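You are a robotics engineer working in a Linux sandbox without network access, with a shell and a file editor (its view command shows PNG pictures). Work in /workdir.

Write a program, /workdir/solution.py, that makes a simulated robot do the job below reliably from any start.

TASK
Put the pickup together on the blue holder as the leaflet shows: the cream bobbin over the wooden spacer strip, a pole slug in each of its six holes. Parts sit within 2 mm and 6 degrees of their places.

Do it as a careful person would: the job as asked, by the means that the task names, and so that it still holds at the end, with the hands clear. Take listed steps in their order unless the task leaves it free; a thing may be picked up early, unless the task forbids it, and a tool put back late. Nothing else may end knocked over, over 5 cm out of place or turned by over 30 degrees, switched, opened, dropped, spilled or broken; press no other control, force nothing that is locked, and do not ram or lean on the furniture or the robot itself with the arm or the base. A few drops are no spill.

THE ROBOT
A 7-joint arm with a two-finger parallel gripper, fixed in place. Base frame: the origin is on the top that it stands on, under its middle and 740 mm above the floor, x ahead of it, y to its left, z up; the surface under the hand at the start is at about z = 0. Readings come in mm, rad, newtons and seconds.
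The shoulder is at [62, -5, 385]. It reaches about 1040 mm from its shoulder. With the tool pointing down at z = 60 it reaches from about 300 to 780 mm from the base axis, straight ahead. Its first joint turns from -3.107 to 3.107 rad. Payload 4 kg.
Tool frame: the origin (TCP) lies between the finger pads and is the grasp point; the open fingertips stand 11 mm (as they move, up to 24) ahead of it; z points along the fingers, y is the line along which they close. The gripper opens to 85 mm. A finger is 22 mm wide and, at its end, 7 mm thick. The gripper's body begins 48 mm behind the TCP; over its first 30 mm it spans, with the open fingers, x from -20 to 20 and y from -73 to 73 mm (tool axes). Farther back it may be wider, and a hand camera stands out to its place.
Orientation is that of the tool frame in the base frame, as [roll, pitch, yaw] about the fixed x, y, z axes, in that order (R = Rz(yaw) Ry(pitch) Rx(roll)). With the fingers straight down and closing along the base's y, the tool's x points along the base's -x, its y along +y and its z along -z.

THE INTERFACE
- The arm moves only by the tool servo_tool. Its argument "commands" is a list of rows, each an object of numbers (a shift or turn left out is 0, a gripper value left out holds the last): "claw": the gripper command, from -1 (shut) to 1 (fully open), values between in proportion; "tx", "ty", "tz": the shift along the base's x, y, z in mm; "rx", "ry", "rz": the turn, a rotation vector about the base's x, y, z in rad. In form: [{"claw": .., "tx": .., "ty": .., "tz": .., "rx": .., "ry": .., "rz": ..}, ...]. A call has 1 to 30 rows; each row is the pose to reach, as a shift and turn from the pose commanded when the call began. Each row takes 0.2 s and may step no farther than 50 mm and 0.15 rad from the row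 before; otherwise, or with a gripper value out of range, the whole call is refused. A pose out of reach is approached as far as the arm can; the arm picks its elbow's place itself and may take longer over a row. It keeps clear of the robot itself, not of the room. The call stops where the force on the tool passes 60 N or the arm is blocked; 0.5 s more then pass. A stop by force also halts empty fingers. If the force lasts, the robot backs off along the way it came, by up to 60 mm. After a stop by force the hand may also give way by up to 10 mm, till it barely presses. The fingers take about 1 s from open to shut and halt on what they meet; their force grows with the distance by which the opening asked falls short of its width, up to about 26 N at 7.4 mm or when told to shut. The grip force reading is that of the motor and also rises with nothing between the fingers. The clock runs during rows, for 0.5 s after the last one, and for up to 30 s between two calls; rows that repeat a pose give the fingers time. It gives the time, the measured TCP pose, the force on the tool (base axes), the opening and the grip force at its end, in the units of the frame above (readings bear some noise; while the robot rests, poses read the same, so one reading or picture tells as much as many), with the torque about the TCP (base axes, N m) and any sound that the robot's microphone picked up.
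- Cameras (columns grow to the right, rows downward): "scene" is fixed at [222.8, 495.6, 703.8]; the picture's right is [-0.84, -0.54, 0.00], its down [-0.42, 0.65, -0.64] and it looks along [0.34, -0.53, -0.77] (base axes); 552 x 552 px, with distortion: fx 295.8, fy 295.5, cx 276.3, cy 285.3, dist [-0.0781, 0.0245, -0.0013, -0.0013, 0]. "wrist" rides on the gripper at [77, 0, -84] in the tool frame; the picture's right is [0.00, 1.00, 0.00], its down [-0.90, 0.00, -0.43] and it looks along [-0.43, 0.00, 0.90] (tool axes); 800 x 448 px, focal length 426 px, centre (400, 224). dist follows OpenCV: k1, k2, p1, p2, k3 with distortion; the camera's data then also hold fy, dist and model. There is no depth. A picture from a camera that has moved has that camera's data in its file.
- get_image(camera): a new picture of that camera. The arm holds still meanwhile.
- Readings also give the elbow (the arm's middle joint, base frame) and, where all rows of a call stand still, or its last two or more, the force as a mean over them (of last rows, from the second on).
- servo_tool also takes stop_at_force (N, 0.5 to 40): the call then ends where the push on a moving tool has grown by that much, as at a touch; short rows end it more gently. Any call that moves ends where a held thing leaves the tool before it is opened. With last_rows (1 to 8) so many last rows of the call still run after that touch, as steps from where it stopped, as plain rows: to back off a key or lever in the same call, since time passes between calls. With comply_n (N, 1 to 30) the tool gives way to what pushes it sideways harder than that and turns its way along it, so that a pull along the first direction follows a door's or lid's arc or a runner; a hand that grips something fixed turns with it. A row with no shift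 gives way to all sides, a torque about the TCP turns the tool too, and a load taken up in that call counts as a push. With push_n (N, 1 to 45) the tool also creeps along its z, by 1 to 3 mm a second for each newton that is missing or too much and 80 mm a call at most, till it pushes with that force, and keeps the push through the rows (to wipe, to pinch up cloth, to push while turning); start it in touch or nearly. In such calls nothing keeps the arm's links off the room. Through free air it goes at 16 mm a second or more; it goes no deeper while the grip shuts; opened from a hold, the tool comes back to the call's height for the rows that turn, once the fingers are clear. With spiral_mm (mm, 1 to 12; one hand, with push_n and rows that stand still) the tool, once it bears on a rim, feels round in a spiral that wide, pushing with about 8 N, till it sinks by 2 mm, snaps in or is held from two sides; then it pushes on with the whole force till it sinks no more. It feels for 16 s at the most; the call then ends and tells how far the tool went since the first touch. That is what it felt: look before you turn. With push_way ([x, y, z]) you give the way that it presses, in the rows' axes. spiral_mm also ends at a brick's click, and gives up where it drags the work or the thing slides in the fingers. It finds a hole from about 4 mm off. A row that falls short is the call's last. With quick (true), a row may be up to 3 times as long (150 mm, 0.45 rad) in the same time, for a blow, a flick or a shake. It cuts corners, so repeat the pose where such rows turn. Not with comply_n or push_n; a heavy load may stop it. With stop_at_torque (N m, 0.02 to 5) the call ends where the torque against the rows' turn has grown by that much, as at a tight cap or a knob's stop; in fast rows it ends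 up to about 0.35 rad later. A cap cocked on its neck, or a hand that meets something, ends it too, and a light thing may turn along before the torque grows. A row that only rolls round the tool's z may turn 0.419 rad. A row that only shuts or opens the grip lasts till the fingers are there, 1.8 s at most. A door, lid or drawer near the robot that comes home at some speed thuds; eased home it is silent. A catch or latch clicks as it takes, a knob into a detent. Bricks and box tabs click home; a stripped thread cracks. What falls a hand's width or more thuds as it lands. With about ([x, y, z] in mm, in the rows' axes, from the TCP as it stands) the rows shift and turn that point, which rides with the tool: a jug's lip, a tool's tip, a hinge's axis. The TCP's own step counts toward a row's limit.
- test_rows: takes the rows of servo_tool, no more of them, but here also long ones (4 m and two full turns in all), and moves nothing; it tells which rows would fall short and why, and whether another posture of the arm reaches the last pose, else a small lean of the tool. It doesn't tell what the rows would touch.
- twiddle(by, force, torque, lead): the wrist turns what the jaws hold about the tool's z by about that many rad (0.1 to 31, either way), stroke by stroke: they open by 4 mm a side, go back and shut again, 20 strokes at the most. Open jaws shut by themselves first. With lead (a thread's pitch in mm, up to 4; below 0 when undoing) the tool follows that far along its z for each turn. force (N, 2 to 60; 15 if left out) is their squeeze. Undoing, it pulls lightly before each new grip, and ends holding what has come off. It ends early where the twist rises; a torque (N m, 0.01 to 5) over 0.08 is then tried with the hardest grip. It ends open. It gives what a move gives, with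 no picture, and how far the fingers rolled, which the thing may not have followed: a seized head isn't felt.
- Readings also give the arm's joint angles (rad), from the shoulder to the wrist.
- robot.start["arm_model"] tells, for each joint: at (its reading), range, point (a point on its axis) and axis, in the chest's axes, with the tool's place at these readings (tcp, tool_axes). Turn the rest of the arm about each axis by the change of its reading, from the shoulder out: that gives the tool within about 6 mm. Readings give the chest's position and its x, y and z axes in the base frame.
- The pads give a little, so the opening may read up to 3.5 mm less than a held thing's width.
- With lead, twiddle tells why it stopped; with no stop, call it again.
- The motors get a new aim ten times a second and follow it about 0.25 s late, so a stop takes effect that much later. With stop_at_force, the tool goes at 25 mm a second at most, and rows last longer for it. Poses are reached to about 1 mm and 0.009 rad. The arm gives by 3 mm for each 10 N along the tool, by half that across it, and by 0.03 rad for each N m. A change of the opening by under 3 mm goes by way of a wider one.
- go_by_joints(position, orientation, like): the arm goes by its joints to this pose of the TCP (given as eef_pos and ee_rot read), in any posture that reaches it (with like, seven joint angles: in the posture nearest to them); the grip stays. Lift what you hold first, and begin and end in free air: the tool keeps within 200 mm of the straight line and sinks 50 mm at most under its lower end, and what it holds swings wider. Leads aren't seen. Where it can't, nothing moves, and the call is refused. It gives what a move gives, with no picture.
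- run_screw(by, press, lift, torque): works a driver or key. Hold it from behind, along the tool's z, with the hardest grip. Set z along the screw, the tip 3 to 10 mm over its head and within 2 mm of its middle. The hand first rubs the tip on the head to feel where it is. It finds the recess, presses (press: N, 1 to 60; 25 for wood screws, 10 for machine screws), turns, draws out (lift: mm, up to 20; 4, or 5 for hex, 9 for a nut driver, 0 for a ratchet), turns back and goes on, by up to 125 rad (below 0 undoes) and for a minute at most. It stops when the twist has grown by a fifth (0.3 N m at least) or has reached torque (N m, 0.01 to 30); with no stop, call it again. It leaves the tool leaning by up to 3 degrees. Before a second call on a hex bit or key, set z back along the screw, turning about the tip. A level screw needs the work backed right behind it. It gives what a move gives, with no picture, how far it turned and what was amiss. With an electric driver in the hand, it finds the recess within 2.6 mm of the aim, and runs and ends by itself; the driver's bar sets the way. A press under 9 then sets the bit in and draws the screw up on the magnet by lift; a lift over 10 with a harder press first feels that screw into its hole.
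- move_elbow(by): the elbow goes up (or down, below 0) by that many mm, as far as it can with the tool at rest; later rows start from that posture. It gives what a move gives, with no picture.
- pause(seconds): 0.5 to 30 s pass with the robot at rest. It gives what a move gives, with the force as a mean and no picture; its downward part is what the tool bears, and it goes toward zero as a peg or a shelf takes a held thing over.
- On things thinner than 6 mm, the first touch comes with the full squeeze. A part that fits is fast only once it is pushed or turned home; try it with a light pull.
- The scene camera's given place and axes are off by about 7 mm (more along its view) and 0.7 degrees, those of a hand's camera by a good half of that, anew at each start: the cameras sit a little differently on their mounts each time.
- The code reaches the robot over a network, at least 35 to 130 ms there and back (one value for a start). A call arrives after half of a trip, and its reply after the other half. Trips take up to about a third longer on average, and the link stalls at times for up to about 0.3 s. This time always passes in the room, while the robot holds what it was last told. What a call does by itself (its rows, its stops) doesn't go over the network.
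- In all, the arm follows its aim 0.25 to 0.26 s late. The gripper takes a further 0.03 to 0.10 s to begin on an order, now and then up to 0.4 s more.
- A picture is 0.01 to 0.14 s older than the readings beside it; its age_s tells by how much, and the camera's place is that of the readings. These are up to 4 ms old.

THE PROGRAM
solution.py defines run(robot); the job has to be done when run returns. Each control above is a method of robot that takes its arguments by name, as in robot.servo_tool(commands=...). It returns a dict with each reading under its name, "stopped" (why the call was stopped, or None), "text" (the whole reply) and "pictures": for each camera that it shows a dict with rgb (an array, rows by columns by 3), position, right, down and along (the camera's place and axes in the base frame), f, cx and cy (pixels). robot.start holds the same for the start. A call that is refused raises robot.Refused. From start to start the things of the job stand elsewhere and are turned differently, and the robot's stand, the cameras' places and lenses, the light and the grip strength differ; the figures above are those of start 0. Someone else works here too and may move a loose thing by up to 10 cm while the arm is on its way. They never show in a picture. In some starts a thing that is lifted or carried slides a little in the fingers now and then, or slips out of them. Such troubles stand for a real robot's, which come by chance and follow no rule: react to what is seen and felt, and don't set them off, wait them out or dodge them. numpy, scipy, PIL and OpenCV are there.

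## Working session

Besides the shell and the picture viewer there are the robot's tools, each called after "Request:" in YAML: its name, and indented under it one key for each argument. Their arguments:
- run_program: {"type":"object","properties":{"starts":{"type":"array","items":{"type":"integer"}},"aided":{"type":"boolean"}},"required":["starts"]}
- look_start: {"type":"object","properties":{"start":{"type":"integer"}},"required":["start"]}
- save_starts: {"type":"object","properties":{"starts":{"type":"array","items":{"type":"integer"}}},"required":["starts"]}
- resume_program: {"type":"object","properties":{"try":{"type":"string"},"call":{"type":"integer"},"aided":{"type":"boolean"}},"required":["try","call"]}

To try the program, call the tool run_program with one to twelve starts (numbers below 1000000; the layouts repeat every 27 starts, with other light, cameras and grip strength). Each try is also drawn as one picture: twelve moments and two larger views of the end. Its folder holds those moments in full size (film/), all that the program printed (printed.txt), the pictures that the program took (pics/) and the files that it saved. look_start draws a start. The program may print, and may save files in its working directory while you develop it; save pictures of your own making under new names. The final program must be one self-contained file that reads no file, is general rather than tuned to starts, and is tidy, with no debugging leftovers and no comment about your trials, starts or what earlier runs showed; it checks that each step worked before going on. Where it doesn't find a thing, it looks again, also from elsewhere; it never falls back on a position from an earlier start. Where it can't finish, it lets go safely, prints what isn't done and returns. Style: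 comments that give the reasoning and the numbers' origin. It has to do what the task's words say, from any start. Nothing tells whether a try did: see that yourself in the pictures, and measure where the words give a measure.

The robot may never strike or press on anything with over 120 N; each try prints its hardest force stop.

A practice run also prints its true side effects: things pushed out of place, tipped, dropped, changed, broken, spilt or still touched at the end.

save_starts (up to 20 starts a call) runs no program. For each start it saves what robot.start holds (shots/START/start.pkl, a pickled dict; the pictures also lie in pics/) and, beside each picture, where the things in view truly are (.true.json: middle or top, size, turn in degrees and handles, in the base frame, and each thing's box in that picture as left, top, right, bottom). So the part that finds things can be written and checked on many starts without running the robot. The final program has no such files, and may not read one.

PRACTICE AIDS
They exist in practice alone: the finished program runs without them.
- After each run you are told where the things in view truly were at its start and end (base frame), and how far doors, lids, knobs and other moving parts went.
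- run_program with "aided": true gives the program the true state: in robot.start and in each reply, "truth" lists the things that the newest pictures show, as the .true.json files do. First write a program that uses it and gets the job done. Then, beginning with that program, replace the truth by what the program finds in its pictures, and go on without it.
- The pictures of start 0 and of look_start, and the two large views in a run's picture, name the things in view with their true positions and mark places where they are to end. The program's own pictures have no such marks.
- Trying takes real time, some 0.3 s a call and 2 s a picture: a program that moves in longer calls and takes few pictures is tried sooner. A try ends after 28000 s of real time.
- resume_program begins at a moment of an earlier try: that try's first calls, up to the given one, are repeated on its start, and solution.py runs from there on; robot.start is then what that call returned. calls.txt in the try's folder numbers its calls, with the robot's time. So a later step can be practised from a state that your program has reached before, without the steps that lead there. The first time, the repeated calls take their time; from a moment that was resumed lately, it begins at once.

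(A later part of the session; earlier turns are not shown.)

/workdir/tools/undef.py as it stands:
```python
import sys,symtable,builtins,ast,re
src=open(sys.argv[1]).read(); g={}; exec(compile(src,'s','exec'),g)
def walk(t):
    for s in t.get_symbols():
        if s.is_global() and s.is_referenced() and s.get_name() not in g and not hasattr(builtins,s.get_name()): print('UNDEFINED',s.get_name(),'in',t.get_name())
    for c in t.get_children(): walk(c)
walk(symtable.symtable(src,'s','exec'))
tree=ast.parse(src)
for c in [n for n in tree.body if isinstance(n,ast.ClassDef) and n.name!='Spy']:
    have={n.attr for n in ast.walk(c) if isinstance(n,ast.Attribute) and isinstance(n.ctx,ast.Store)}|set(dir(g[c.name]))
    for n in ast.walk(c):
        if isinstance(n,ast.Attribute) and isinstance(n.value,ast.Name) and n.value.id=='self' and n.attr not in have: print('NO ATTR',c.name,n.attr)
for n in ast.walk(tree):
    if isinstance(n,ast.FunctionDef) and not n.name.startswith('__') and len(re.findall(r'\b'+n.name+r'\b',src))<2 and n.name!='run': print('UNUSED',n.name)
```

```bash
cd /workdir && ls && wc -l src/*.py && cat tools/mk.sh && cat tools/ends.py
```

```text
__pycache__
pics
runs
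shots
solution.py
src
start0
tools
    85 src/a_geom.py
   144 src/b_shape.py
   132 src/c_view.py
    57 src/d_fit.py
   204 src/e_hand.py
   121 src/f_parts.py
   142 src/g_bench.py
   150 src/h_holder.py
   154 src/i_terrain.py
   394 src/j_search.py
   321 src/k_plan.py
   500 src/l_job.py
  2404 total
#!/bin/bash
# mk.sh [extra file] -> solution.py
cd /workdir; cat src/*.py $@ > solution.py; python3 -m py_compile solution.py
python3 tools/undef.py solution.py
import re,glob,sys,pickle,numpy as np
for f in sorted(glob.glob('/workdir/runs/*/out.txt')):
    run=f.split('/')[-2]
    if run[:3]<sys.argv[1]: continue
    s=open(f).read(); out=run
    for name,y in (('baseplate',0),('black bobbin',-9.6),('cream bobbin',9.6)):
        m=re.findall(r'last '+name+r' \S+ \[.*?\] \[.*?\] \[(.*?)\] \[(.*?)\]',s)
        if m:
            p=np.array(m[-1][0].split(),float); r=np.array(m[-1][1].split(),float); out+=f' | {name[:5]} {p[0]:5.2f} {p[1]-y:5.2f} z{p[2]:.1f} yaw{r[2]:4.1f}'
    try:
        d=pickle.load(open(f.replace('out.txt','log.pkl'),'rb')); H=d['holder']; h=[t for t in d['truth'] if t['name']=='pickup holder'][0]
        sl=np.array([t['centre'] for t in d['log'][-1]['truth']+d['log'][-2]['truth'] if 'slug' in t['name']]); q=(sl-H[:3,3])@H[:3,:3]
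        e=np.c_[(q[:,0]+30)%10-5,q[:,1]-9.6]; out+=f' | slugs mean {e.mean(0).round(1)} max {np.linalg.norm(e,axis=1).max():.1f} H {H[:2,3].round(1)}'
    except Exception as e: pass
    print(out)
```

```bash
cd /workdir && cat src/l_job.py
```

```text
# ---------------------------------------------------------------------------------------------
# The job.
# ---------------------------------------------------------------------------------------------

# Where to aim beside a seat, try by try, along the tool's x and y. A part goes in from 0.7 mm
# off; the fingers centre it in y, so that x is the less sure.
PECKS = ((0, 0), (0, 0), (0.7, 0), (-0.7, 0), (0, 0.7), (0, -0.7), (1.4, 0), (-1.4, 0))


class Job:
    def __init__(self, robot):
        self.scene = robot.start["pictures"]["scene"]
        self.bench = Bench(robot)
        self.hand = self.bench.hand
        self.terrain = None
        self.parts = []
        self.ghosts = []       # what looked like a part from afar, but not from close by
        self.failed = []       # tool poses from which a part couldn't be taken
        self.carried = None    # the part in the fingers
        self.held = None       # its pose in the tool's frame
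        self.lost = None       # where a part has gone missing
        self.searches = 0      # of the whole bench, in vain

    # ----- looking -----

    def explore(self):
        bench = self.bench
        bench.holder = find_holder(bench, self.scene)
        bench.tall += [(BACK, bench.holder), (ANY_EASEL, bench.holder)]
        views = measure_holder(bench) + survey(bench)
        calibrate_on_holder(bench, views, (3, 2, 1.5, 1.5))
        self.terrain = Terrain(bench.holder, views)
        bench.tall[-1] = self.terrain.easel() or bench.tall[-1]
        for kind in (BASEPLATE, BLACK, WHITE, SPACER, MAGNET, SLUG):
            self.take_stock(kind, views)

    def take_stock(self, kind, views):
        """Lists the missing parts of a kind that the views seem to show, and gives them."""
        missing = (6 if kind is SLUG else 1) - sum(part.kind is kind for part in self.parts)
        known = self.parts + [ghost for ghost in self.ghosts if ghost.kind is kind]
        if missing <= 0:
            return []
        found = (find_slugs(self.terrain, views, known)[:missing] if kind is SLUG
                 else list(filter(None, [find_part(self.terrain, kind, views, known)])))
        self.parts += found
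        return found

    def around(self, part):
        return self.terrain.around(part.pose, [p for p in self.parts if p is not part])

    def open_hand(self, width=OPEN):
        """Sets the empty fingers to a width, high enough for their tips to touch nothing."""
        hand = self.hand
        if abs(hand.width - width) > 1.5:
            tips = self.bench.fingertips(hand.pose, width)[:, 2].min()
            rise = CRUISE - min(tips, self.bench.lowest(hand.pose))
            if rise > 3:
                self.bench.travel(shifted(hand.pose, rise * UP), 0)
            hand.grip(width)

    def close_views(self, part):
        """Pictures of a part from above, and aslant from both of its long sides."""
        self.open_hand()
        along = yaw_and_tilt(self.hand.pose)[0]
        if part.kind is not SLUG:
            along = heading(part.pose) + np.pi * (np.cos(heading(part.pose) - along) < 0)
        views = [self.bench.look_at(part.middle, 175, slanted(along + direction, slant))
                 for direction, slant in ((1.1, 0.5), (0, 0.1), (-1.1, 0.5))]
        return [view for view in views if view]

    def track(self, base, views, others=()):
        """Measures the part that the next one goes on: the pickup has play on its pins."""
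        seated = [part for part in self.parts if part.seated]
        others = [*others, *(part.solid for part in seated if part is not base)]
        shape, spread = base.kind.shape, [0.7, 0.7, 0.02, 2e-4, 2e-4, 0.01]
        score, now = best_fit(shape, [base.pose], views, (6, 4, 3, 2, 1.5, 1.5), others, spread)[0]
        if score < 0.5:
            starts = [now] + [base.pose @ pose([x, y, 0]) for x in (-1, 0, 1) for y in (-1, 0, 1)]
            score, now = best_fit(shape, starts, views, (3, 2, 1.5, 1.5), others, spread)[0]
        print(f"  base {score:.2f}", f6(offset(base.pose, now)))  # DEV
        if score < 0.2:
            raise Setback(f"the {base.kind.name} isn't seen where it was")
        before = base.pose
        for part in {base, *seated}:
            part.pose = nudge(now, offset(before, part.pose))
        self.terrain.build_ground(self.parts)

    def locate(self, part, base):
        """Measures a part from close by. If it isn't there, it is struck off the list."""
        views = self.close_views(part)
        if np.linalg.norm((part.middle - base.middle)[:2]) < 40:
            self.track(base, views, [part.solid])
        refit = refit_slug if part.kind is SLUG else refit_part
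        found = refit(self.terrain, part, views, self.around(part))
        print(f"  refit {part.kind.name} {part.score:.2f}>{found.score:.2f} moved",  # DEV
              offset(part.pose, found.pose)[:3].round(1), f"lean {np.degrees(lean(found.pose)):.1f}", dev_true(self, found))  # DEV
        if len(views) < 2 or found.score < part.kind.least * (1 - 0.1 * self.searches):
            self.parts.remove(part)
            return False
        part.pose, part.score = found.pose, found.score
        self.terrain.carve(views, part.middle, 75)
        return True

    def search(self, kind, base, views):
        """Looks for missing parts in new pictures; gives the first that close ones bear out."""
        self.terrain.carve(views, base.middle, 700)
        for _ in range(3):
            found = self.take_stock(kind, views)
            print("  search", len(views), [(p.middle.round(), round(p.score, 2)) for p in found])  # DEV
            if not found:
                break
            if self.locate(found[0], base):
                return found[0]
            self.ghosts.append(found[0])
            self.parts = [part for part in self.parts if part not in found]
        return None

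    def fetch(self, kind, base, last):
        """A loose part of the kind, newly measured: the one last handled, if it is there."""
        bench = self.bench
        while True:
            if self.lost is not None:
                place, self.lost = self.lost * [1, 1, 0], None
                self.open_hand()
                part = self.search(kind, base, look_round(bench, place, 70))
                if part:
                    return part
            loose = [part for part in self.parts if part.kind is kind and not part.seated]
            if not loose:
                break
            part = max(loose, key=lambda p: (p is last) + p.score - 0.3 * p.lies - 0.4 * p.troubles)
            if self.locate(part, base):
                return part
            self.lost = part.middle
        self.open_hand()
        for wide in (False, True):
            part = self.search(kind, base, survey(bench, wide, self.searches))
            if part:
                return part
        self.ghosts.clear()
        self.searches += 1
        raise Setback("it wasn't found")

    # ----- handling -----

    def steer(self, T, rounds):
        """Brings the tool over T, as the camera's data tell its place; tells of a touch.

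        Each call ends with its own scatter of 0.25 mm, so that the misses are averaged rather
        than chased. The arm ignores very short moves; each correction goes with a step down.
        """
        hand = self.hand
        for count in range(1, rounds + 1):
            if count > 1:
                hand.look()
            if hand.feel([*(T[:2, 3] - hand.pose[:2, 3]) / count, -1], 2):
                return True
        return False

    def sighted(self, part, plan, reaches):
        """Corrects the plan by a picture from between the fingers; tells how well it matches."""
        view = self.hand.look()
        upright = np.abs(part.pose[2, :3]) > 0.7
        spread = np.r_[np.where(upright, 0.05, 0.7), np.where(upright, 0.003, 0.001)]
        score, T = best_fit(part.kind.shape, [part.pose], [view], reaches, self.around(part),
                            spread)[0]
        shift = (apply(T, part.kind.middle) - part.middle) * [1, 1, 0] * (score > 0.3)
        part.pose, plan.tool = shifted(part.pose, shift), shifted(plan.tool, shift)
        print(f"  sighted {score:.2f}", (shift @ plan.tool[:3, :3]).round(2), "tool off", offset(plan.tool, view.tool)[:3].round(2))  # DEV
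        return score

    def pick(self, part, plan):
        hand = self.hand
        self.open_hand(plan.opening)
        # The way down lies between the pads, and starts with the tips over the part.
        line = plan.tool[:3, 1]
        out = unit(UP - line[2] * line)
        top = apply(part.pose, part.kind.shape.skin)[:, 2].max()
        clear = (top + 7 - self.bench.fingertips(plan.tool, plan.opening)[:, 2].min()) / out[2]
        self.bench.travel(shifted(plan.tool, clear * out))
        self.failed.append(plan.tool)
        if self.sighted(part, plan, (3, 2, 1.5, 1.5)) < 0.4 * part.kind.least:
            raise Setback("it isn't under the fingers")
        # To get under the middle of a lying slug, the pads go down till they touch the ground.
        # So they do by a thin part that leans, whose edges' heights are less sure.
        deeper = 2 * (part.lies or part.kind.size[2] < 5 and part.tilt > 0.03)
        if not self.steer(shifted(plan.tool, (clear - 1) * out), 2):
            hand.feel((plan.tool[2, 3] - deeper - hand.pose[2, 3]) / out[2] * out, 2)
        self.sighted(part, plan, (2, 1.5))
        if (hand.pose[:3, 3] - plan.tool[:3, 3]) @ out > 1.5:
            hand.go(shifted(hand.pose, clear * out), 15)
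            raise Setback("the fingers met something beside it")
        # The fingers bring the part to their middle.
        self.carried, self.held = part, inv(hand.pose) @ plan.tool @ plan.held
        self.held[1, 3] = plan.held[1, 3]
        hand.grip(0)
        print(f"  shut {hand.width:.1f}", hand.reply["wrist_force"])  # DEV
        self.terrain.clear(part)
        hand.go(shifted(hand.pose, (clear + 5) * out), 10)
        print(f"  grip {hand.width:.1f} for {plan.width:.1f}")  # DEV
        if not self.holding(plan):
            self.carried = part if hand.width > 0.6 else None
            raise Setback("the fingers didn't get it")
        self.failed.pop()
        part.troubles, part.placed = 0, False

    def holding(self, plan):
        """The pads give, so that the opening may read up to 3.5 mm less than the part's width."""
        return max(plan.width - 4.5, 0.6) < self.hand.width < plan.width + 3

    def in_hand(self, view):
        """Measures where the part is between the fingers. It may have slid down in them."""
        shape, T = self.carried.kind.shape, view.tool @ self.held
        if self.carried.kind is SLUG:
            # It mirrors its surroundings too much for more; a slide along it does no harm.
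            score, found = best_fit(shape, [T], [view], (2, 1.5), (),
                                    [0.15, 0.15, 0.05, 0.005, 0.005, 0.002])[0]
            better = 0  # DEV
            slid = found  # DEV
        else:
            spread = [0.7, 0.7, 0.2, 0.005, 0.005, 0.03]
            score, found = best_fit(shape, [T], [view], (4, 3, 2, 1.5, 1.5), (), spread)[0]
            spread[2:5] = 0.7, 0.03, 0.03
            starts = [shifted(T, -down * UP) for down in (0, 1.5, 3, 4.5, 6, 8)]
            better, slid = best_fit(shape, starts, [view], (4, 3, 2, 1.5, 1.5), (), spread)[0]
            if better > score + 0.1:
                found = slid
        print(f"  in hand {score:.2f}", f6(offset(T, found)), f"| {better:.2f}", f6(offset(T, slid)), dev_true(self, Part(self.carried.kind, found, 0), view.tool))  # DEV
        self.held = inv(view.tool) @ found

    def aim(self, plan, base):
        """The tool's pose for the goal, from one picture of the part and of what it goes on."""
        if not self.holding(plan):
            raise Setback("it slipped out of the fingers")
        view = self.hand.look()
        self.in_hand(view)
        if plan.goal.seat:
            before = base.pose
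            self.track(base, [view], [(self.carried.kind.shape, view.tool @ self.held)])
            plan.goal.pose = nudge(base.pose, offset(before, plan.goal.pose))
        return plan.goal.pose @ inv(self.held)

    def carry(self, T):
        """Takes the tool to T, with the part that it holds as high as the fingers would go."""
        hand = self.hand
        hanging = apply(hand.pose @ self.held, self.carried.kind.shape.skin)[:, 2].min()
        self.bench.travel(T, CRUISE + max(self.bench.lowest(hand.pose) - hanging, 0))

    def put(self, plan, base):
        """Carries the part to the plan's goal and lets go of it there."""
        hand, goal, kind = self.hand, plan.goal, self.carried.kind
        entry = kind.entry if goal.seat else plan.lift
        self.carry(shifted(goal.pose @ inv(self.held), (entry + 13) * UP))
        T = self.aim(plan, base)
        for peck in PECKS:
            hand.go(shifted(T, (entry + 6) * UP), 10)
            T = self.aim(plan, base) @ pose([*peck, 0])
            # Down till the part meets its seat, or the fingers its neighbours.
            if not (goal.seat and self.steer(T, 3)):
                hand.feel((T[2, 3] + plan.lift - 1.8 - hand.pose[2, 3]) * UP)
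            hand.look()
            high = hand.pose[2, 3] - T[2, 3]
            print("  put", peck, (hand.pose[:3, 3] - T[:3, 3]).round(2), hand.stopped is not None, f"lift {plan.lift:.1f}", hand.reply["wrist_force"])  # DEV
            if high < kind.drop + 0.3 or not goal.seat:
                self.carried.pose = (goal.pose if goal.seat else
                                     shifted(hand.pose @ self.held, -high * UP))
                self.carried.placed = goal.seat
                return self.let_go()
            # A touch higher up than anything stands shows that the part has slid down.
            if high > entry + 1:
                self.held = inv(hand.pose) @ shifted(hand.pose @ self.held, (entry - high) * UP)
                T = shifted(T, (high - entry) * UP)
            hand.feel(3 * UP, 3, 20)
        raise Setback("it didn't go in")

    def let_go(self):
        hand, line = self.hand, self.hand.pose[:3, 1]
        hand.grip(hand.width + RELEASE)
        self.carried = None
        hand.go(shifted(hand.pose, 25 * unit(UP - line[2] * line)), 8)

    def drag(self, planner, shift, flush=-np.inf):
        """Presses lightly on a part's top with the shut fingers, and draws it along.

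        If they get down to the flush height, the part is left where it is; tells whether so.
        """
        hand, T = self.hand, planner.press(shift)
        print("  drag", shift.round(1), T is not None)  # DEV
        if T is None:
            raise Setback("the fingers have no room at it")
        self.open_hand(0)
        self.bench.travel(shifted(T, 7 * UP))
        touched = hand.feel(-20 * UP)
        height = self.bench.fingertips(hand.look().tool)[:, 2].min()
        print(f"  felt {height - flush:.2f}")  # DEV
        if touched and height > flush:
            hand.rub(shift)
            planner.part.pose, planner.part.drawn = shifted(planner.part.pose, 0.8 * shift), shift
        hand.go(shifted(hand.pose, 25 * UP), 10)
        return touched and height <= flush

    def recover(self, plan):
        """After a setback: puts back what is still in the fingers, and gets them clear."""
        hand, part = self.hand, self.carried
        if part and hand.width > 0.6:
            with suppress(Setback):
                self.carry(shifted(plan.tool, 12 * UP))
        if part and hand.width > 0.6:
            hand.feel((BOARD_TOP - hand.pose[2, 3]) * UP, 2, 4)
            part.pose = hand.pose @ self.held
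            self.failed.append(plan.tool)
        elif part:
            self.parts.remove(part)
            self.lost = hand.pose[:3, 3]
        if part:
            self.let_go()
        self.rise()

    def rise(self):
        """Takes the hand straight up to the height at which it touches nothing."""
        hand = self.hand
        for _ in range(2):
            lack = CRUISE - self.bench.lowest(hand.pose)
            if lack > 3:
                hand.go(shifted(hand.pose, lack * UP), 20)

    # ----- the steps -----

    def fit_in(self, kind, base, seat):
        """Gets a part of a kind into a seat, which is given in the frame of the part under it."""
        part, plan, coaxed, misfits, self.searches = None, None, 0, 0, 0
        unsure = False
        for _ in range(20):
            try:
                print(f"== {kind.name} call {self.hand.robot.calls} t {self.hand.reply['clock']:.0f}")  # DEV
                part = unsure and self.in_seat(kind, base, seat) or self.fetch(kind, base, part)
                goal, unsure = base.pose @ seat, False
                miss = self.miss(part, goal)
                planner = Planner(self.bench, self.terrain, part, self.parts, self.failed)
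                sits = self.sits(part, miss)
                if not sits and coaxed < 3 and self.all_but_in(part, miss):
                    coaxed += 1
                    if not self.coax(planner, goal, miss):
                        continue
                elif not sits:
                    part.troubles += 1
                    plan = self.plan_for(planner, goal, misfits)
                    if plan:
                        self.pick(part, plan)
                        misfits += plan.goal.seat
                        self.put(plan, base)
                        coaxed = 0
                    continue
                # It rests on level faces, which tells its height better than the pictures do.
                part.pose, part.seated = goal @ pose([*miss[:2], 0], rot_z(miss[5])), True
                self.terrain.build_ground(self.parts)
                return part
            except Setback as setback:
                print(f"{kind.name}: {setback}")
                self.recover(plan)
                unsure = kind is SLUG or part not in self.parts
                if part in self.parts and part.troubles > 2 and part.score < kind.least + 0.1:
                    self.parts.remove(part)
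                    self.ghosts.append(part)
                if self.searches == 3:
                    break
        raise Setback(f"the {kind.name} couldn't be put in")

    def in_seat(self, kind, base, seat):
        """The part that is in a seat, or None. One that slipped may have fallen in by itself."""
        part = Part(kind, base.pose @ seat, 0)
        part.placed = True
        self.parts.append(part)
        if not self.locate(part, base):
            return None
        self.parts = [other for other in self.parts
                      if other is part or np.linalg.norm(other.middle - part.middle) > 3
                      or other.kind is not kind]
        self.lost = None
        return part

    def plan_for(self, planner, goal, misfits):
        """How to take a part to its seat or a stopover. If it is hemmed in, it is drawn clear."""
        part, kind = planner.part, planner.part.kind
        # A lying slug is stood up first, since its place in the pads' corners is unsure. Any part
        # that leans is laid flat first, once it has failed to go in.
        spins = np.arange(4 if kind is SLUG else 1) * np.pi / 2
        doubt = 4.0 * misfits * (part.tilt > 0.1)
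        seats = [Goal(goal @ pose(turn=rot_z(spin)) @ turn, kind.drop, doubt, True)
                 for turn in kind.turns for spin in spins]
        plan = planner.stand_up() if part.lies else planner.plan(seats + planner.stopovers())
        if plan is None:
            # Drawn along on the pickup, it would take the other parts with it.
            if self.terrain.read(self.terrain.ground, part.middle) > BOARD_TOP + 20:
                raise Setback("the fingers have no room at it")
            self.drag(planner, planner.way_out())
        if plan: print(f"  plan cost {plan.cost:.2f} goal {plan.goal.cost} w {plan.width:.1f} open {plan.opening:.1f} tip", apply(inv(plan.held), [0, 0, tip_ahead(plan.width)]).round(1), f"lift {plan.lift:.1f} lean {np.degrees(np.arccos(min(1, -plan.tool[2, 2]))):.0f}")  # DEV
        return plan

    def miss(self, part, goal):
        """The step from a seat to the part, whichever way round it lies."""
        T = min((part.pose @ turn for turn in part.kind.turns),
                key=lambda T: lean(T) if part.kind is SLUG else np.linalg.norm(offset(goal, T)[3:]))
        if part.kind is SLUG:
            T = pose(T[:3, 3], swing(UP, T[:3, 2]) @ goal[:3, :3])
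        if np.linalg.norm(offset(goal, T)[:3]) < 30: print("  miss", f6(offset(goal, T)))  # DEV
        return offset(goal, T)

    def sits(self, part, miss):
        """Whether the pictures show a part in its seat, within the task's 2 mm and 6 degrees.

        The dark magnet's height reads up to 2.5 mm too high, so that it has to be felt. The
        spacer's roll reads up to 0.09 rad where there is none.
        """
        roll = 0.17 if part.kind is SPACER else 0.07
        return (part.kind is not MAGNET and np.hypot(*miss[:2]) < 1.8 and -2.5 < miss[2] < 1.5
                and (np.abs(miss[3:]) < [roll, 0.03, 0.07]).all())

    def all_but_in(self, part, miss):
        """Whether a push could seat a part. The magnet can slide along its slot."""
        along = 25 if part.kind is MAGNET else 4
        return np.hypot(miss[0] / along, miss[1] / 4) < 1 and miss[2] < 10 and abs(miss[5]) < 0.15

    def coax(self, planner, goal, miss):
        """Draws a part toward its seat, away from the end or side that is up.

        Tells whether it was the magnet, and already flush with the keeper bar and the spacer.
        """
        astray = miss[:2] + [-20 * miss[4], 3 * miss[3]]
        # Whatever the pictures say, it can't be lower than its seat.
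        planner.part.pose = shifted(planner.part.pose, max(-miss[2], 0) * UP)
        flush = -np.inf
        if planner.part.kind is MAGNET and np.hypot(*miss[:2]) < 2.5:
            flush = goal[2, 3] + MAGNET.size[2] + 0.8
        # The pads give by about 1 mm before the part follows.
        return self.drag(planner, goal[:3, :2] @ -(astray + unit(astray)), flush)

    def build(self):
        """The leaflet's steps in their order."""
        self.explore()
        print([(p.kind.name, round(float(p.score), 2)) for p in self.parts])  # DEV
        holder = Part(HOLDER_KIND, self.bench.holder, 1)
        plate = self.fit_in(BASEPLATE, holder, pose([0, 0, HOLDER_TOP]))
        spacer = self.fit_in(SPACER, plate, pose([0, PIN_Y, PLATE_TOP]))
        slot = (offset(plate.pose, spacer.pose)[1] - PIN_Y - 0.1) / 2
        self.fit_in(MAGNET, plate, pose([0, slot, PLATE_TOP]))
        self.fit_in(BLACK, plate, pose([0, -PIN_Y, PLATE_TOP + 4]))
        cream = self.fit_in(WHITE, plate, pose([0, PIN_Y, PLATE_TOP + 4]))
        slugs = {}
        for _ in range(2):
            todo = [x for x in HOLE_XS if x not in slugs or not slugs[x].seated]
            for x in todo:
                slugs[x] = self.fit_in(SLUG, cream, pose([x, 0, 0]))
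            if todo:
                self.inspect(cream)

    def inspect(self, cream):
        """A last look at the whole, in case a later step has undone an earlier one."""
        views = self.close_views(cream)
        self.track(cream, views)
        for part in self.parts:
            if not part.seated or part.kind in (SPACER, MAGNET):   # these two are covered now
                continue
            others = [other.solid for other in self.parts if other.seated and other is not part]
            if part.kind is SLUG:
                part.seated = filled(views, part.pose)
            else:
                score, T = best_fit(part.kind.shape, [part.pose], views, (4, 3, 2, 1.5), others)[0]
                part.seated = score > 0.3 and self.sits(part, offset(part.pose, T))
                print(f"  last {part.kind.name} {score:.2f}", f6(offset(part.pose, T)), f6(offset(self.bench.holder, T)))  # DEV

    def left_to_do(self):
        """The names of the parts that aren't known to be in their seats."""
        names = [kind.name for kind in (BASEPLATE, SPACER, MAGNET, BLACK, WHITE, *[SLUG] * 6)]
        for part in self.parts:
            if part.seated:
                names.remove(part.kind.name)
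        return names

    def leave(self):
        """Sets down what the fingers may still hold, and takes the open hand clear."""
        if self.carried:
            self.hand.feel((BOARD_TOP - self.hand.pose[2, 3]) * UP, 2, 4)
            self.let_go()
        self.rise()
        self.open_hand()


def run(robot):
    job = Job(robot)
    try:
        job.build()
    except Setback as setback:
        print(f"Stopped: {setback}.")
    with suppress(Setback):
        job.leave()
    names = job.left_to_do()
    print("Not in place: " + ", ".join(names) + "." if names else "The pickup is put together.")
```

```bash
cd /workdir && cat src/a_geom.py src/b_shape.py src/c_view.py src/d_fit.py
```

```text
from contextlib import suppress
from copy import copy
from functools import cached_property

import cv2
import numpy as np
from scipy import ndimage
from scipy.spatial.transform import Rotation

UP = np.array([0.0, 0.0, 1.0])


# ---------------------------------------------------------------------------------------------
# Poses are 4 x 4 matrices in mm.
# ---------------------------------------------------------------------------------------------

def pose(place=(0, 0, 0), turn=None):
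    T = np.eye(4)
    T[:3, 3] = place
    if turn is not None:
        T[:3, :3] = turn
    return T


def rot(vector):
    return Rotation.from_rotvec(np.asarray(vector, float)).as_matrix()


def rotvec(R):
    return Rotation.from_matrix(R[:3, :3]).as_rotvec()


def rot_x(angle):
    return rot([angle, 0, 0])


def rot_y(angle):
    return rot([0, angle, 0])


def rot_z(angle):
    return rot([0, 0, angle])


def inv(T):
    return pose(-T[:3, :3].T @ T[:3, 3], T[:3, :3].T)


def apply(T, points):
    return np.asarray(points, float) @ T[:3, :3].T + T[:3, 3]


def nudge(T, step):
    """T shifted by step[:3] and turned by step[3:], both in its own axes."""
    return T @ pose(step[:3], rot(step[3:]))


def offset(A, B):
    """The step for which nudge(A, step) is B."""
    D = inv(A) @ B
    return np.r_[D[:3, 3], rotvec(D)]


def unit(v):
    v = np.asarray(v, float)
    return v / (np.linalg.norm(v, axis=-1, keepdims=True) + 1e-12)


def wrap(angle):
    return (angle + np.pi) % (2 * np.pi) - np.pi


def swing(a, b):
    """The least turn that takes the direction a to the direction b."""
    axis = np.cross(a, b)
    return rot(unit(axis) * np.arctan2(np.linalg.norm(axis), np.dot(a, b)))


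def heading(T):
    return np.arctan2(T[1, 0], T[0, 0])


def lean(T):
    """Angle between a thing's own z and the vertical."""
    return np.arccos(np.clip(T[2, 2], -1, 1))


# ---------------------------------------------------------------------------------------------
# Shapes: wire models whose edges are matched with the edges in the pictures.
# ---------------------------------------------------------------------------------------------

class Shape:
    """A thing made of upright prisms. It knows its edges and what its solids hide."""

    PLANES = 14  # every solid is kept as this many half spaces, so that all are tested at once

    def __init__(self, spacing=2.0):
        self.spacing = spacing
        self.edges = np.zeros((0, 14))  # point, tangent, both faces' normals, weight, wall height
        self.rounds = []                # upright round walls, whose outline depends on the view
        self.solids = np.zeros((0, self.PLANES, 4))
        self.prisms = []                # the corners of each solid

    def _edge(self, points, tangents, normal_a, normal_b, weight, height):
        columns = np.broadcast_arrays(points, tangents, normal_a, normal_b)
        rows = np.c_[np.hstack(columns), np.tile([weight, height], (len(points), 1))]
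        self.edges = np.vstack([self.edges, rows])

    def line(self, a, b, normal_a, normal_b, weight, height):
        a, b = np.asarray(a, float), np.asarray(b, float)
        count = int(np.linalg.norm(b - a) / self.spacing + 0.73)
        if count and weight:
            share = (np.arange(count)[:, None] + 0.5) / count
            self._edge(a + share * (b - a), unit(b - a), np.asarray(normal_a, float),
                       np.asarray(normal_b, float), weight, height)
        return self

    def _arc(self, x, y, z, radius, start, span, face, weight, height):
        count = max(10, int(radius * span / self.spacing + 0.73))
        angle = start + span * (np.arange(count) + 0.5) / count
        out = np.c_[np.cos(angle), np.sin(angle), 0 * angle]
        if weight:
            self._edge([x, y, z] + radius * out, np.cross(UP, out), face * UP,
                       out if height else face * UP, weight, height)

    def prism(self, outline, z0, z1):
        """A solid without edges; outline: the corners of a convex polygon, anticlockwise."""
        outline = np.asarray(outline, float)
        normals = unit((np.roll(outline, -1, 0) - outline) @ [[0, -1], [1, 0]])
        planes = np.c_[normals, np.zeros(len(normals)), (normals * outline).sum(1)]
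        planes = np.vstack([planes, [0, 0, -1, -z0]] + [[0, 0, 1, z1]] * self.PLANES)
        self.solids = np.concatenate([self.solids, planes[None, :self.PLANES]])
        self.prisms.append(np.array([(x, y, z) for z in (z0, z1) for x, y in outline]))
        return self

    @cached_property
    def skin(self):
        """Points about 1 mm apart along the edges of the solids."""
        lines = []
        for corners in self.prisms:
            low, high = np.split(corners, 2)
            for a, b in zip(np.vstack([low, high, low]),
                            np.vstack([np.roll(low, 1, 0), np.roll(high, 1, 0), high])):
                lines.append(np.linspace(a, b, int(np.linalg.norm(b - a)) + 1, endpoint=False))
        return np.vstack(lines)

    def box(self, xs, ys, zs, top=1.0, foot=1.0):
        (x0, x1), (y0, y1), (z0, z1) = sorted(xs), sorted(ys), zs
        outline = [(x0, y0), (x1, y0), (x1, y1), (x0, y1)]
        walls = [(0, -1, 0), (1, 0, 0), (0, 1, 0), (-1, 0, 0)]
        for k in range(4):
            a, b = outline[k], outline[(k + 1) % 4]
            self.line((*a, z1), (*b, z1), UP, walls[k], top, z1 - z0)
            self.line((*a, z0), (*b, z0), -UP, walls[k], foot, z1 - z0)
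            self.line((*a, z0), (*a, z1), walls[k - 1], walls[k], foot, z1 - z0)
        self.prism(outline, z0, z1)
        return self

    def stadium(self, half, radius, zs, top=1.0, foot=1.0, wall=0.0):
        """A bar with half round ends, whose middles lie at x = +-half."""
        for z, face, weight in ((zs[1], 1, top), (zs[0], -1, foot)):
            for s in (1, -1):
                self.line((-half, s * radius, z), (half, s * radius, z), face * UP, (0, s, 0),
                          weight, zs[1] - zs[0])
                self._arc(s * half, 0, z, radius, -s * np.pi / 2, np.pi, face, weight,
                          zs[1] - zs[0])
        if wall:
            self.rounds += [(s * half, 0, radius, *zs, s, wall) for s in (1, -1)]
        angle = np.linspace(-np.pi / 2, np.pi / 2, 6)
        end = np.c_[half + radius * np.cos(angle), radius * np.sin(angle)]
        self.prism(np.vstack([end, -end]), *zs)
        return self

    def peg(self, x, y, radius, zs, wall=1.0):
        self.rounds.append((x, y, radius, *zs, 0, wall))
        angle = np.arange(8) * np.pi / 4
        self.prism(np.c_[x + radius * np.cos(angle), y + radius * np.sin(angle)], *zs)
        return self

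    def ring(self, x, y, z, radius, face=1, weight=1.0, height=0.0):
        """A circle on a face that looks up (1) or down (-1): a hole's rim, or a peg's so high."""
        self._arc(x, y, z, radius, 0, 2 * np.pi, face, weight, height)
        return self

    def outline(self, eye, blur):
        """Points, tangents and weights of the edges that an eye (given in own axes) sees.

        An edge inside the outline is left out where its wall looks narrower than the blur (mm):
        the search would take the wall's other edge for it.
        """
        points, tangents, normal_a, normal_b, weight, height = np.split(
            self.edges, [3, 6, 9, 12, 13], axis=1)
        to_eye = unit(eye - points)
        facing = np.c_[(normal_a * to_eye).sum(1), (normal_b * to_eye).sum(1)]
        inner = (facing.min(1) > 0) & (height[:, 0] > 0)
        seen = (facing.max(1) > 0) & ~(inner & (height[:, 0] * facing[:, 1] < blur))
        rows = [np.c_[points, tangents, weight][seen]]
        for x, y, radius, z0, z1, end, weight in self.rounds:
            far = np.hypot(eye[0] - x, eye[1] - y)
            if far < 1.5 * radius:
                continue
            count = max(2, int((z1 - z0) / min(self.spacing, 1.5) + 0.73))
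            z = z0 + (z1 - z0) * (np.arange(count) + 0.5) / count
            for s in (1, -1):
                angle = np.arctan2(eye[1] - y, eye[0] - x) + s * np.arccos(radius / far)
                if end * np.cos(angle) >= 0:
                    row = np.tile([x + radius * np.cos(angle), y + radius * np.sin(angle), 0,
                                   0, 0, 1, weight], (count, 1))
                    row[:, 2] = z
                    rows.append(row)
        rows = np.vstack(rows)
        rows = rows[~self.hides(rows[:, :3], eye)]
        return rows[:, :3], rows[:, 3:6], rows[:, 6]

    def hides(self, points, eye, grow=-0.1):
        """Whether a solid, grown by so much, lies between each point and the eye (own axes)."""
        normals, limits = self.solids[..., :3], self.solids[..., 3] + grow
        room = limits - np.tensordot(points, normals, (1, 2))
        rate = room - (limits - normals @ eye)
        with np.errstate(divide="ignore", invalid="ignore"):
            at = room / rate
        enters = np.where(rate < 0, at, 0).max(2).clip(0)
        leaves = np.where(rate > 0, at, np.where((rate == 0) & (room < 0), -1, 1)).min(2)
        return (enters < leaves.clip(None, 1)).any(1)

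    def distance(self, points):
        """About how far the points (own axes) lie outside the solids; below 0 inside."""
        beyond = np.tensordot(points, self.solids[..., :3], (1, 2)) - self.solids[..., 3]
        return beyond.max(2).min(1)


# ---------------------------------------------------------------------------------------------
# Pictures of the hand camera, and the fit of a shape's pose to their edges.
# ---------------------------------------------------------------------------------------------

class View:
    """A picture of the hand camera. Its place is the given one times the mount's error."""

    def __init__(self, picture, hand):
        self.rgb = np.ascontiguousarray(picture["rgb"], np.uint8)
        axes = np.array([picture["right"], picture["down"], picture["along"]], float).T
        self.given = pose(picture["position"], Rotation.from_matrix(axes).as_matrix())
        self.f = picture["f"]
        self.centre = np.array([picture["cx"], picture["cy"]], float) - 0.5
        self.size = np.array(self.rgb.shape[1::-1])
        self.hand = hand
        self.width = hand.width
        self.fingers = gripper_shape(hand.width)
        self.bare = None

    @cached_property
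    def image(self):
        return cv2.GaussianBlur(self.rgb.astype(np.float32) / 255, (0, 0), 0.6)

    @cached_property
    def unhidden(self):
        """1 where the fingers leave the picture free."""
        mask = np.ones(self.rgb.shape[:2], np.float32)
        for corners in self.fingers.prisms:
            hull = cv2.convexHull(self.project(apply(self.tool, corners))[0].astype(np.int32))
            cv2.polylines(cv2.fillConvexPoly(mask, hull, 0), [hull], True, 0, 9)
        return mask

    @property
    def tool(self):
        """The tool's pose; steadier than the pose among the readings."""
        return self.given @ inv(CAMERA)

    @property
    def camera(self):
        return self.given @ self.hand.mount_error

    @property
    def eye(self):
        return self.camera[:3, 3]

    def project(self, points):
        """Pixels and depths of points of the base frame."""
        local = apply(inv(self.camera), points)
        depth = np.maximum(local[..., 2], 1e-3)
        return self.centre + self.f * local[..., :2] / depth[..., None], depth

    def inside(self, pixels, margin=2):
        return ((pixels > margin) & (pixels < self.size - 1 - margin)).all(-1)

    def shows(self, points):
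        """Pixels of points, and whether each is in the picture and clear of the fingers."""
        pixels, depth = self.project(points)
        shown = self.inside(pixels) & (depth > 30)
        shown[shown] = sample(self.unhidden, pixels[shown]) > 0.5
        return pixels, shown

    def rays(self, pixels):
        local = np.c_[(np.atleast_2d(pixels) - self.centre) / self.f,
                      np.ones(len(np.atleast_2d(pixels)))]
        return unit(local @ self.camera[:3, :3].T)


def sample(image, pixels):
    """Bilinear values of an image at pixels of any array shape."""
    flat = pixels.reshape(-1, 2).astype(np.float32)
    count = len(flat)
    flat = np.vstack([flat, np.zeros((-count % 1024, 2), np.float32)]).reshape(-1, 1024, 2)
    if not count:
        return np.zeros(pixels.shape[:-1] + image.shape[2:], image.dtype)
    values = cv2.remap(image, flat, None, cv2.INTER_LINEAR, borderMode=cv2.BORDER_REPLICATE)
    return values.reshape(-1, *image.shape[2:])[:count].reshape(pixels.shape[:-1] + image.shape[2:])


def edges_in_view(view, shape, T, others=(), reach=1.5):
    """The shape's visible edge points: own and camera coordinates, pixels, normals, weights."""
    camera = view.camera
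    to_camera = inv(camera) @ T
    points, tangents, weights = shape.outline(inv(to_camera)[:3, 3],
                                              (reach + 3) * abs(to_camera[2, 3]) / view.f)
    local = apply(to_camera, points)
    depth = np.maximum(local[:, 2:], 1.0)
    pixels = view.centre + view.f * local[:, :2] / depth
    along = tangents @ to_camera[:3, :3].T
    along = along[:, :2] - local[:, :2] / depth * along[:, 2:]
    # An edge that points at the camera is only a dot.
    keep = view.inside(pixels, 3) & (local[:, 2] > 30) & (np.linalg.norm(along, axis=1) > 0.2)
    for other, place in (*others, (view.fingers, view.tool)):
        keep[keep] = ~other.hides(apply(inv(place) @ T, points[keep]),
                                  apply(inv(place), camera[:3, 3]))
    normals = unit(along) @ [[0, 1], [-1, 0]]
    return points[keep], local[keep], pixels[keep], normals[keep], weights[keep]


def find_edges(view, pixels, normals, reach):
    """Looks along each normal for the colour step that is strong and near.

    Gives its distance in pixels and a weight from 0 (none) to 1 (a clear step).
    """
    steps = np.arange(-np.ceil(reach) - 1.5, np.ceil(reach) + 1.51, 0.5)
    line = pixels[:, None] + steps[:, None] * normals[:, None]
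    aside = 0.8 * (normals @ [[0, 1], [-1, 0]])[:, None]
    colours = sum(sample(view.image, line + k * aside) for k in (-1, 0, 1)) / 3
    slope = np.linalg.norm(colours[:, 2:] - colours[:, :-2], axis=2)
    left, middle, right = slope[:, :-2], slope[:, 1:-1], slope[:, 2:]
    # Steps count in proportion to the light there; wood grain stays under about 0.04 a pixel.
    contrast = middle / (colours[:, 2:-2].mean(2) + 0.2)
    clear = contrast ** 2 / (contrast ** 2 + 0.1 ** 2)
    merit = np.sqrt(clear * np.minimum(contrast, 0.5)) * np.exp(-(steps[2:-2] / reach) ** 2)
    merit[(middle < left) | (middle <= right)] = 0
    row, best = np.arange(len(pixels)), merit.argmax(1)
    left, middle, right = left[row, best], middle[row, best], right[row, best]
    fine = 0.25 * (right - left) / np.maximum(2 * middle - left - right, 1e-6)
    found = merit[row, best] > 0
    return np.where(found, steps[2:-2][best] + fine, 0), clear[row, best] * found


def edge_terms(view, shape, T, reach, others=()):
    """Misses (pixels), weights and their derivatives by a nudge of the thing and of the mount."""
    points, local, pixels, normals, weights = edges_in_view(view, shape, T, others, reach)
    miss, clear = find_edges(view, pixels, normals, reach)
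    by_local = np.c_[normals, -(normals * local[:, :2]).sum(1) / local[:, 2]]
    by_local *= view.f / local[:, 2:]
    by_own = by_local @ (inv(view.camera) @ T)[:3, :3]
    return (miss, weights, clear, np.c_[by_own, np.cross(points, by_own)],
            -np.c_[by_local, np.cross(local, by_local)])


def fit(shape, T, views, reaches=(6, 4, 3, 2, 1.5, 1.5), others=(), prior=None, spread=None):
    """Moves the pose T till the shape's edges lie on those of the pictures.

    reaches: how far (pixels) edges are looked for, round by round. prior and spread: a pose
    that is expected, and how far (mm and rad, own axes) the thing may be from it.
    """
    prior = T if prior is None else prior
    # Misses of neighbouring edge points go together, so that each counts as 1 pixel of error.
    pull = np.diag(1 / np.square(np.r_[10, 10, 10, 0.5, 0.5, 0.5] if spread is None else spread))
    for reach in reaches:
        normal, right = pull.copy(), pull @ offset(T, prior)
        for view in views:
            miss, weights, clear, by_thing, _ = edge_terms(view, shape, T, reach, others)
            weights = weights * clear / (1 + (miss / (0.35 * reach)) ** 2)
            normal += by_thing.T @ (by_thing * weights[:, None])
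            right += by_thing.T @ (weights * miss)
        T = nudge(T, np.linalg.solve(normal, right))
    return T


def match(shape, T, views, others=(), least=12):
    """The share of the shape's edges, 0 to 1, that the pictures show where they should be."""
    found = total = 0.0
    for view in views:
        _, _, pixels, normals, weights = edges_in_view(view, shape, T, others)
        miss, clear = find_edges(view, pixels, normals, 1.5)
        found += (weights * clear * np.exp(-(miss / 1.0) ** 2)).sum()
        total += weights.sum()
    return found / max(total, least)


def calibrate(hand, shape, T, views, reaches, spread):
    """Fits the camera's mount error together with the pose of a thing that stands still.

    The pictures have to come from several sides, since only a turn of the hand tells the two
    apart. The mount is off by about 4 mm and 0.007 rad. The thing alone leaves up to 1 mm of error
    to the side, just where it matters: at the fingers. A picture of the shut fingers removes it.
    """
    prior = T
    pull = np.diag(1 / np.square(np.r_[spread, 4, 4, 4, 0.007, 0.007, 0.007]))
    for reach in reaches:
        normal = pull.copy()
        right = pull @ np.r_[offset(T, prior), offset(hand.mount_error, np.eye(4))]
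        for view in views:
            seen = (SHUT_FINGERS, view.tool) if view.width < 1 else (shape, T)
            miss, weights, clear, by_thing, by_mount = edge_terms(view, *seen, reach)
            weights = weights * clear / (1 + (miss / (0.35 * reach)) ** 2)
            both = np.c_[by_thing, by_mount]
            if view.width < 1:
                both *= [0, 0, 0, 0, 0, 0, 1, 0, 0, 0, 1, 1]
            normal += both.T @ (both * weights[:, None])
            right += both.T @ (weights * miss)
        step = np.linalg.solve(normal, right)
        T, hand.mount_error = nudge(T, step[:6]), nudge(hand.mount_error, step[6:])
    return T
```

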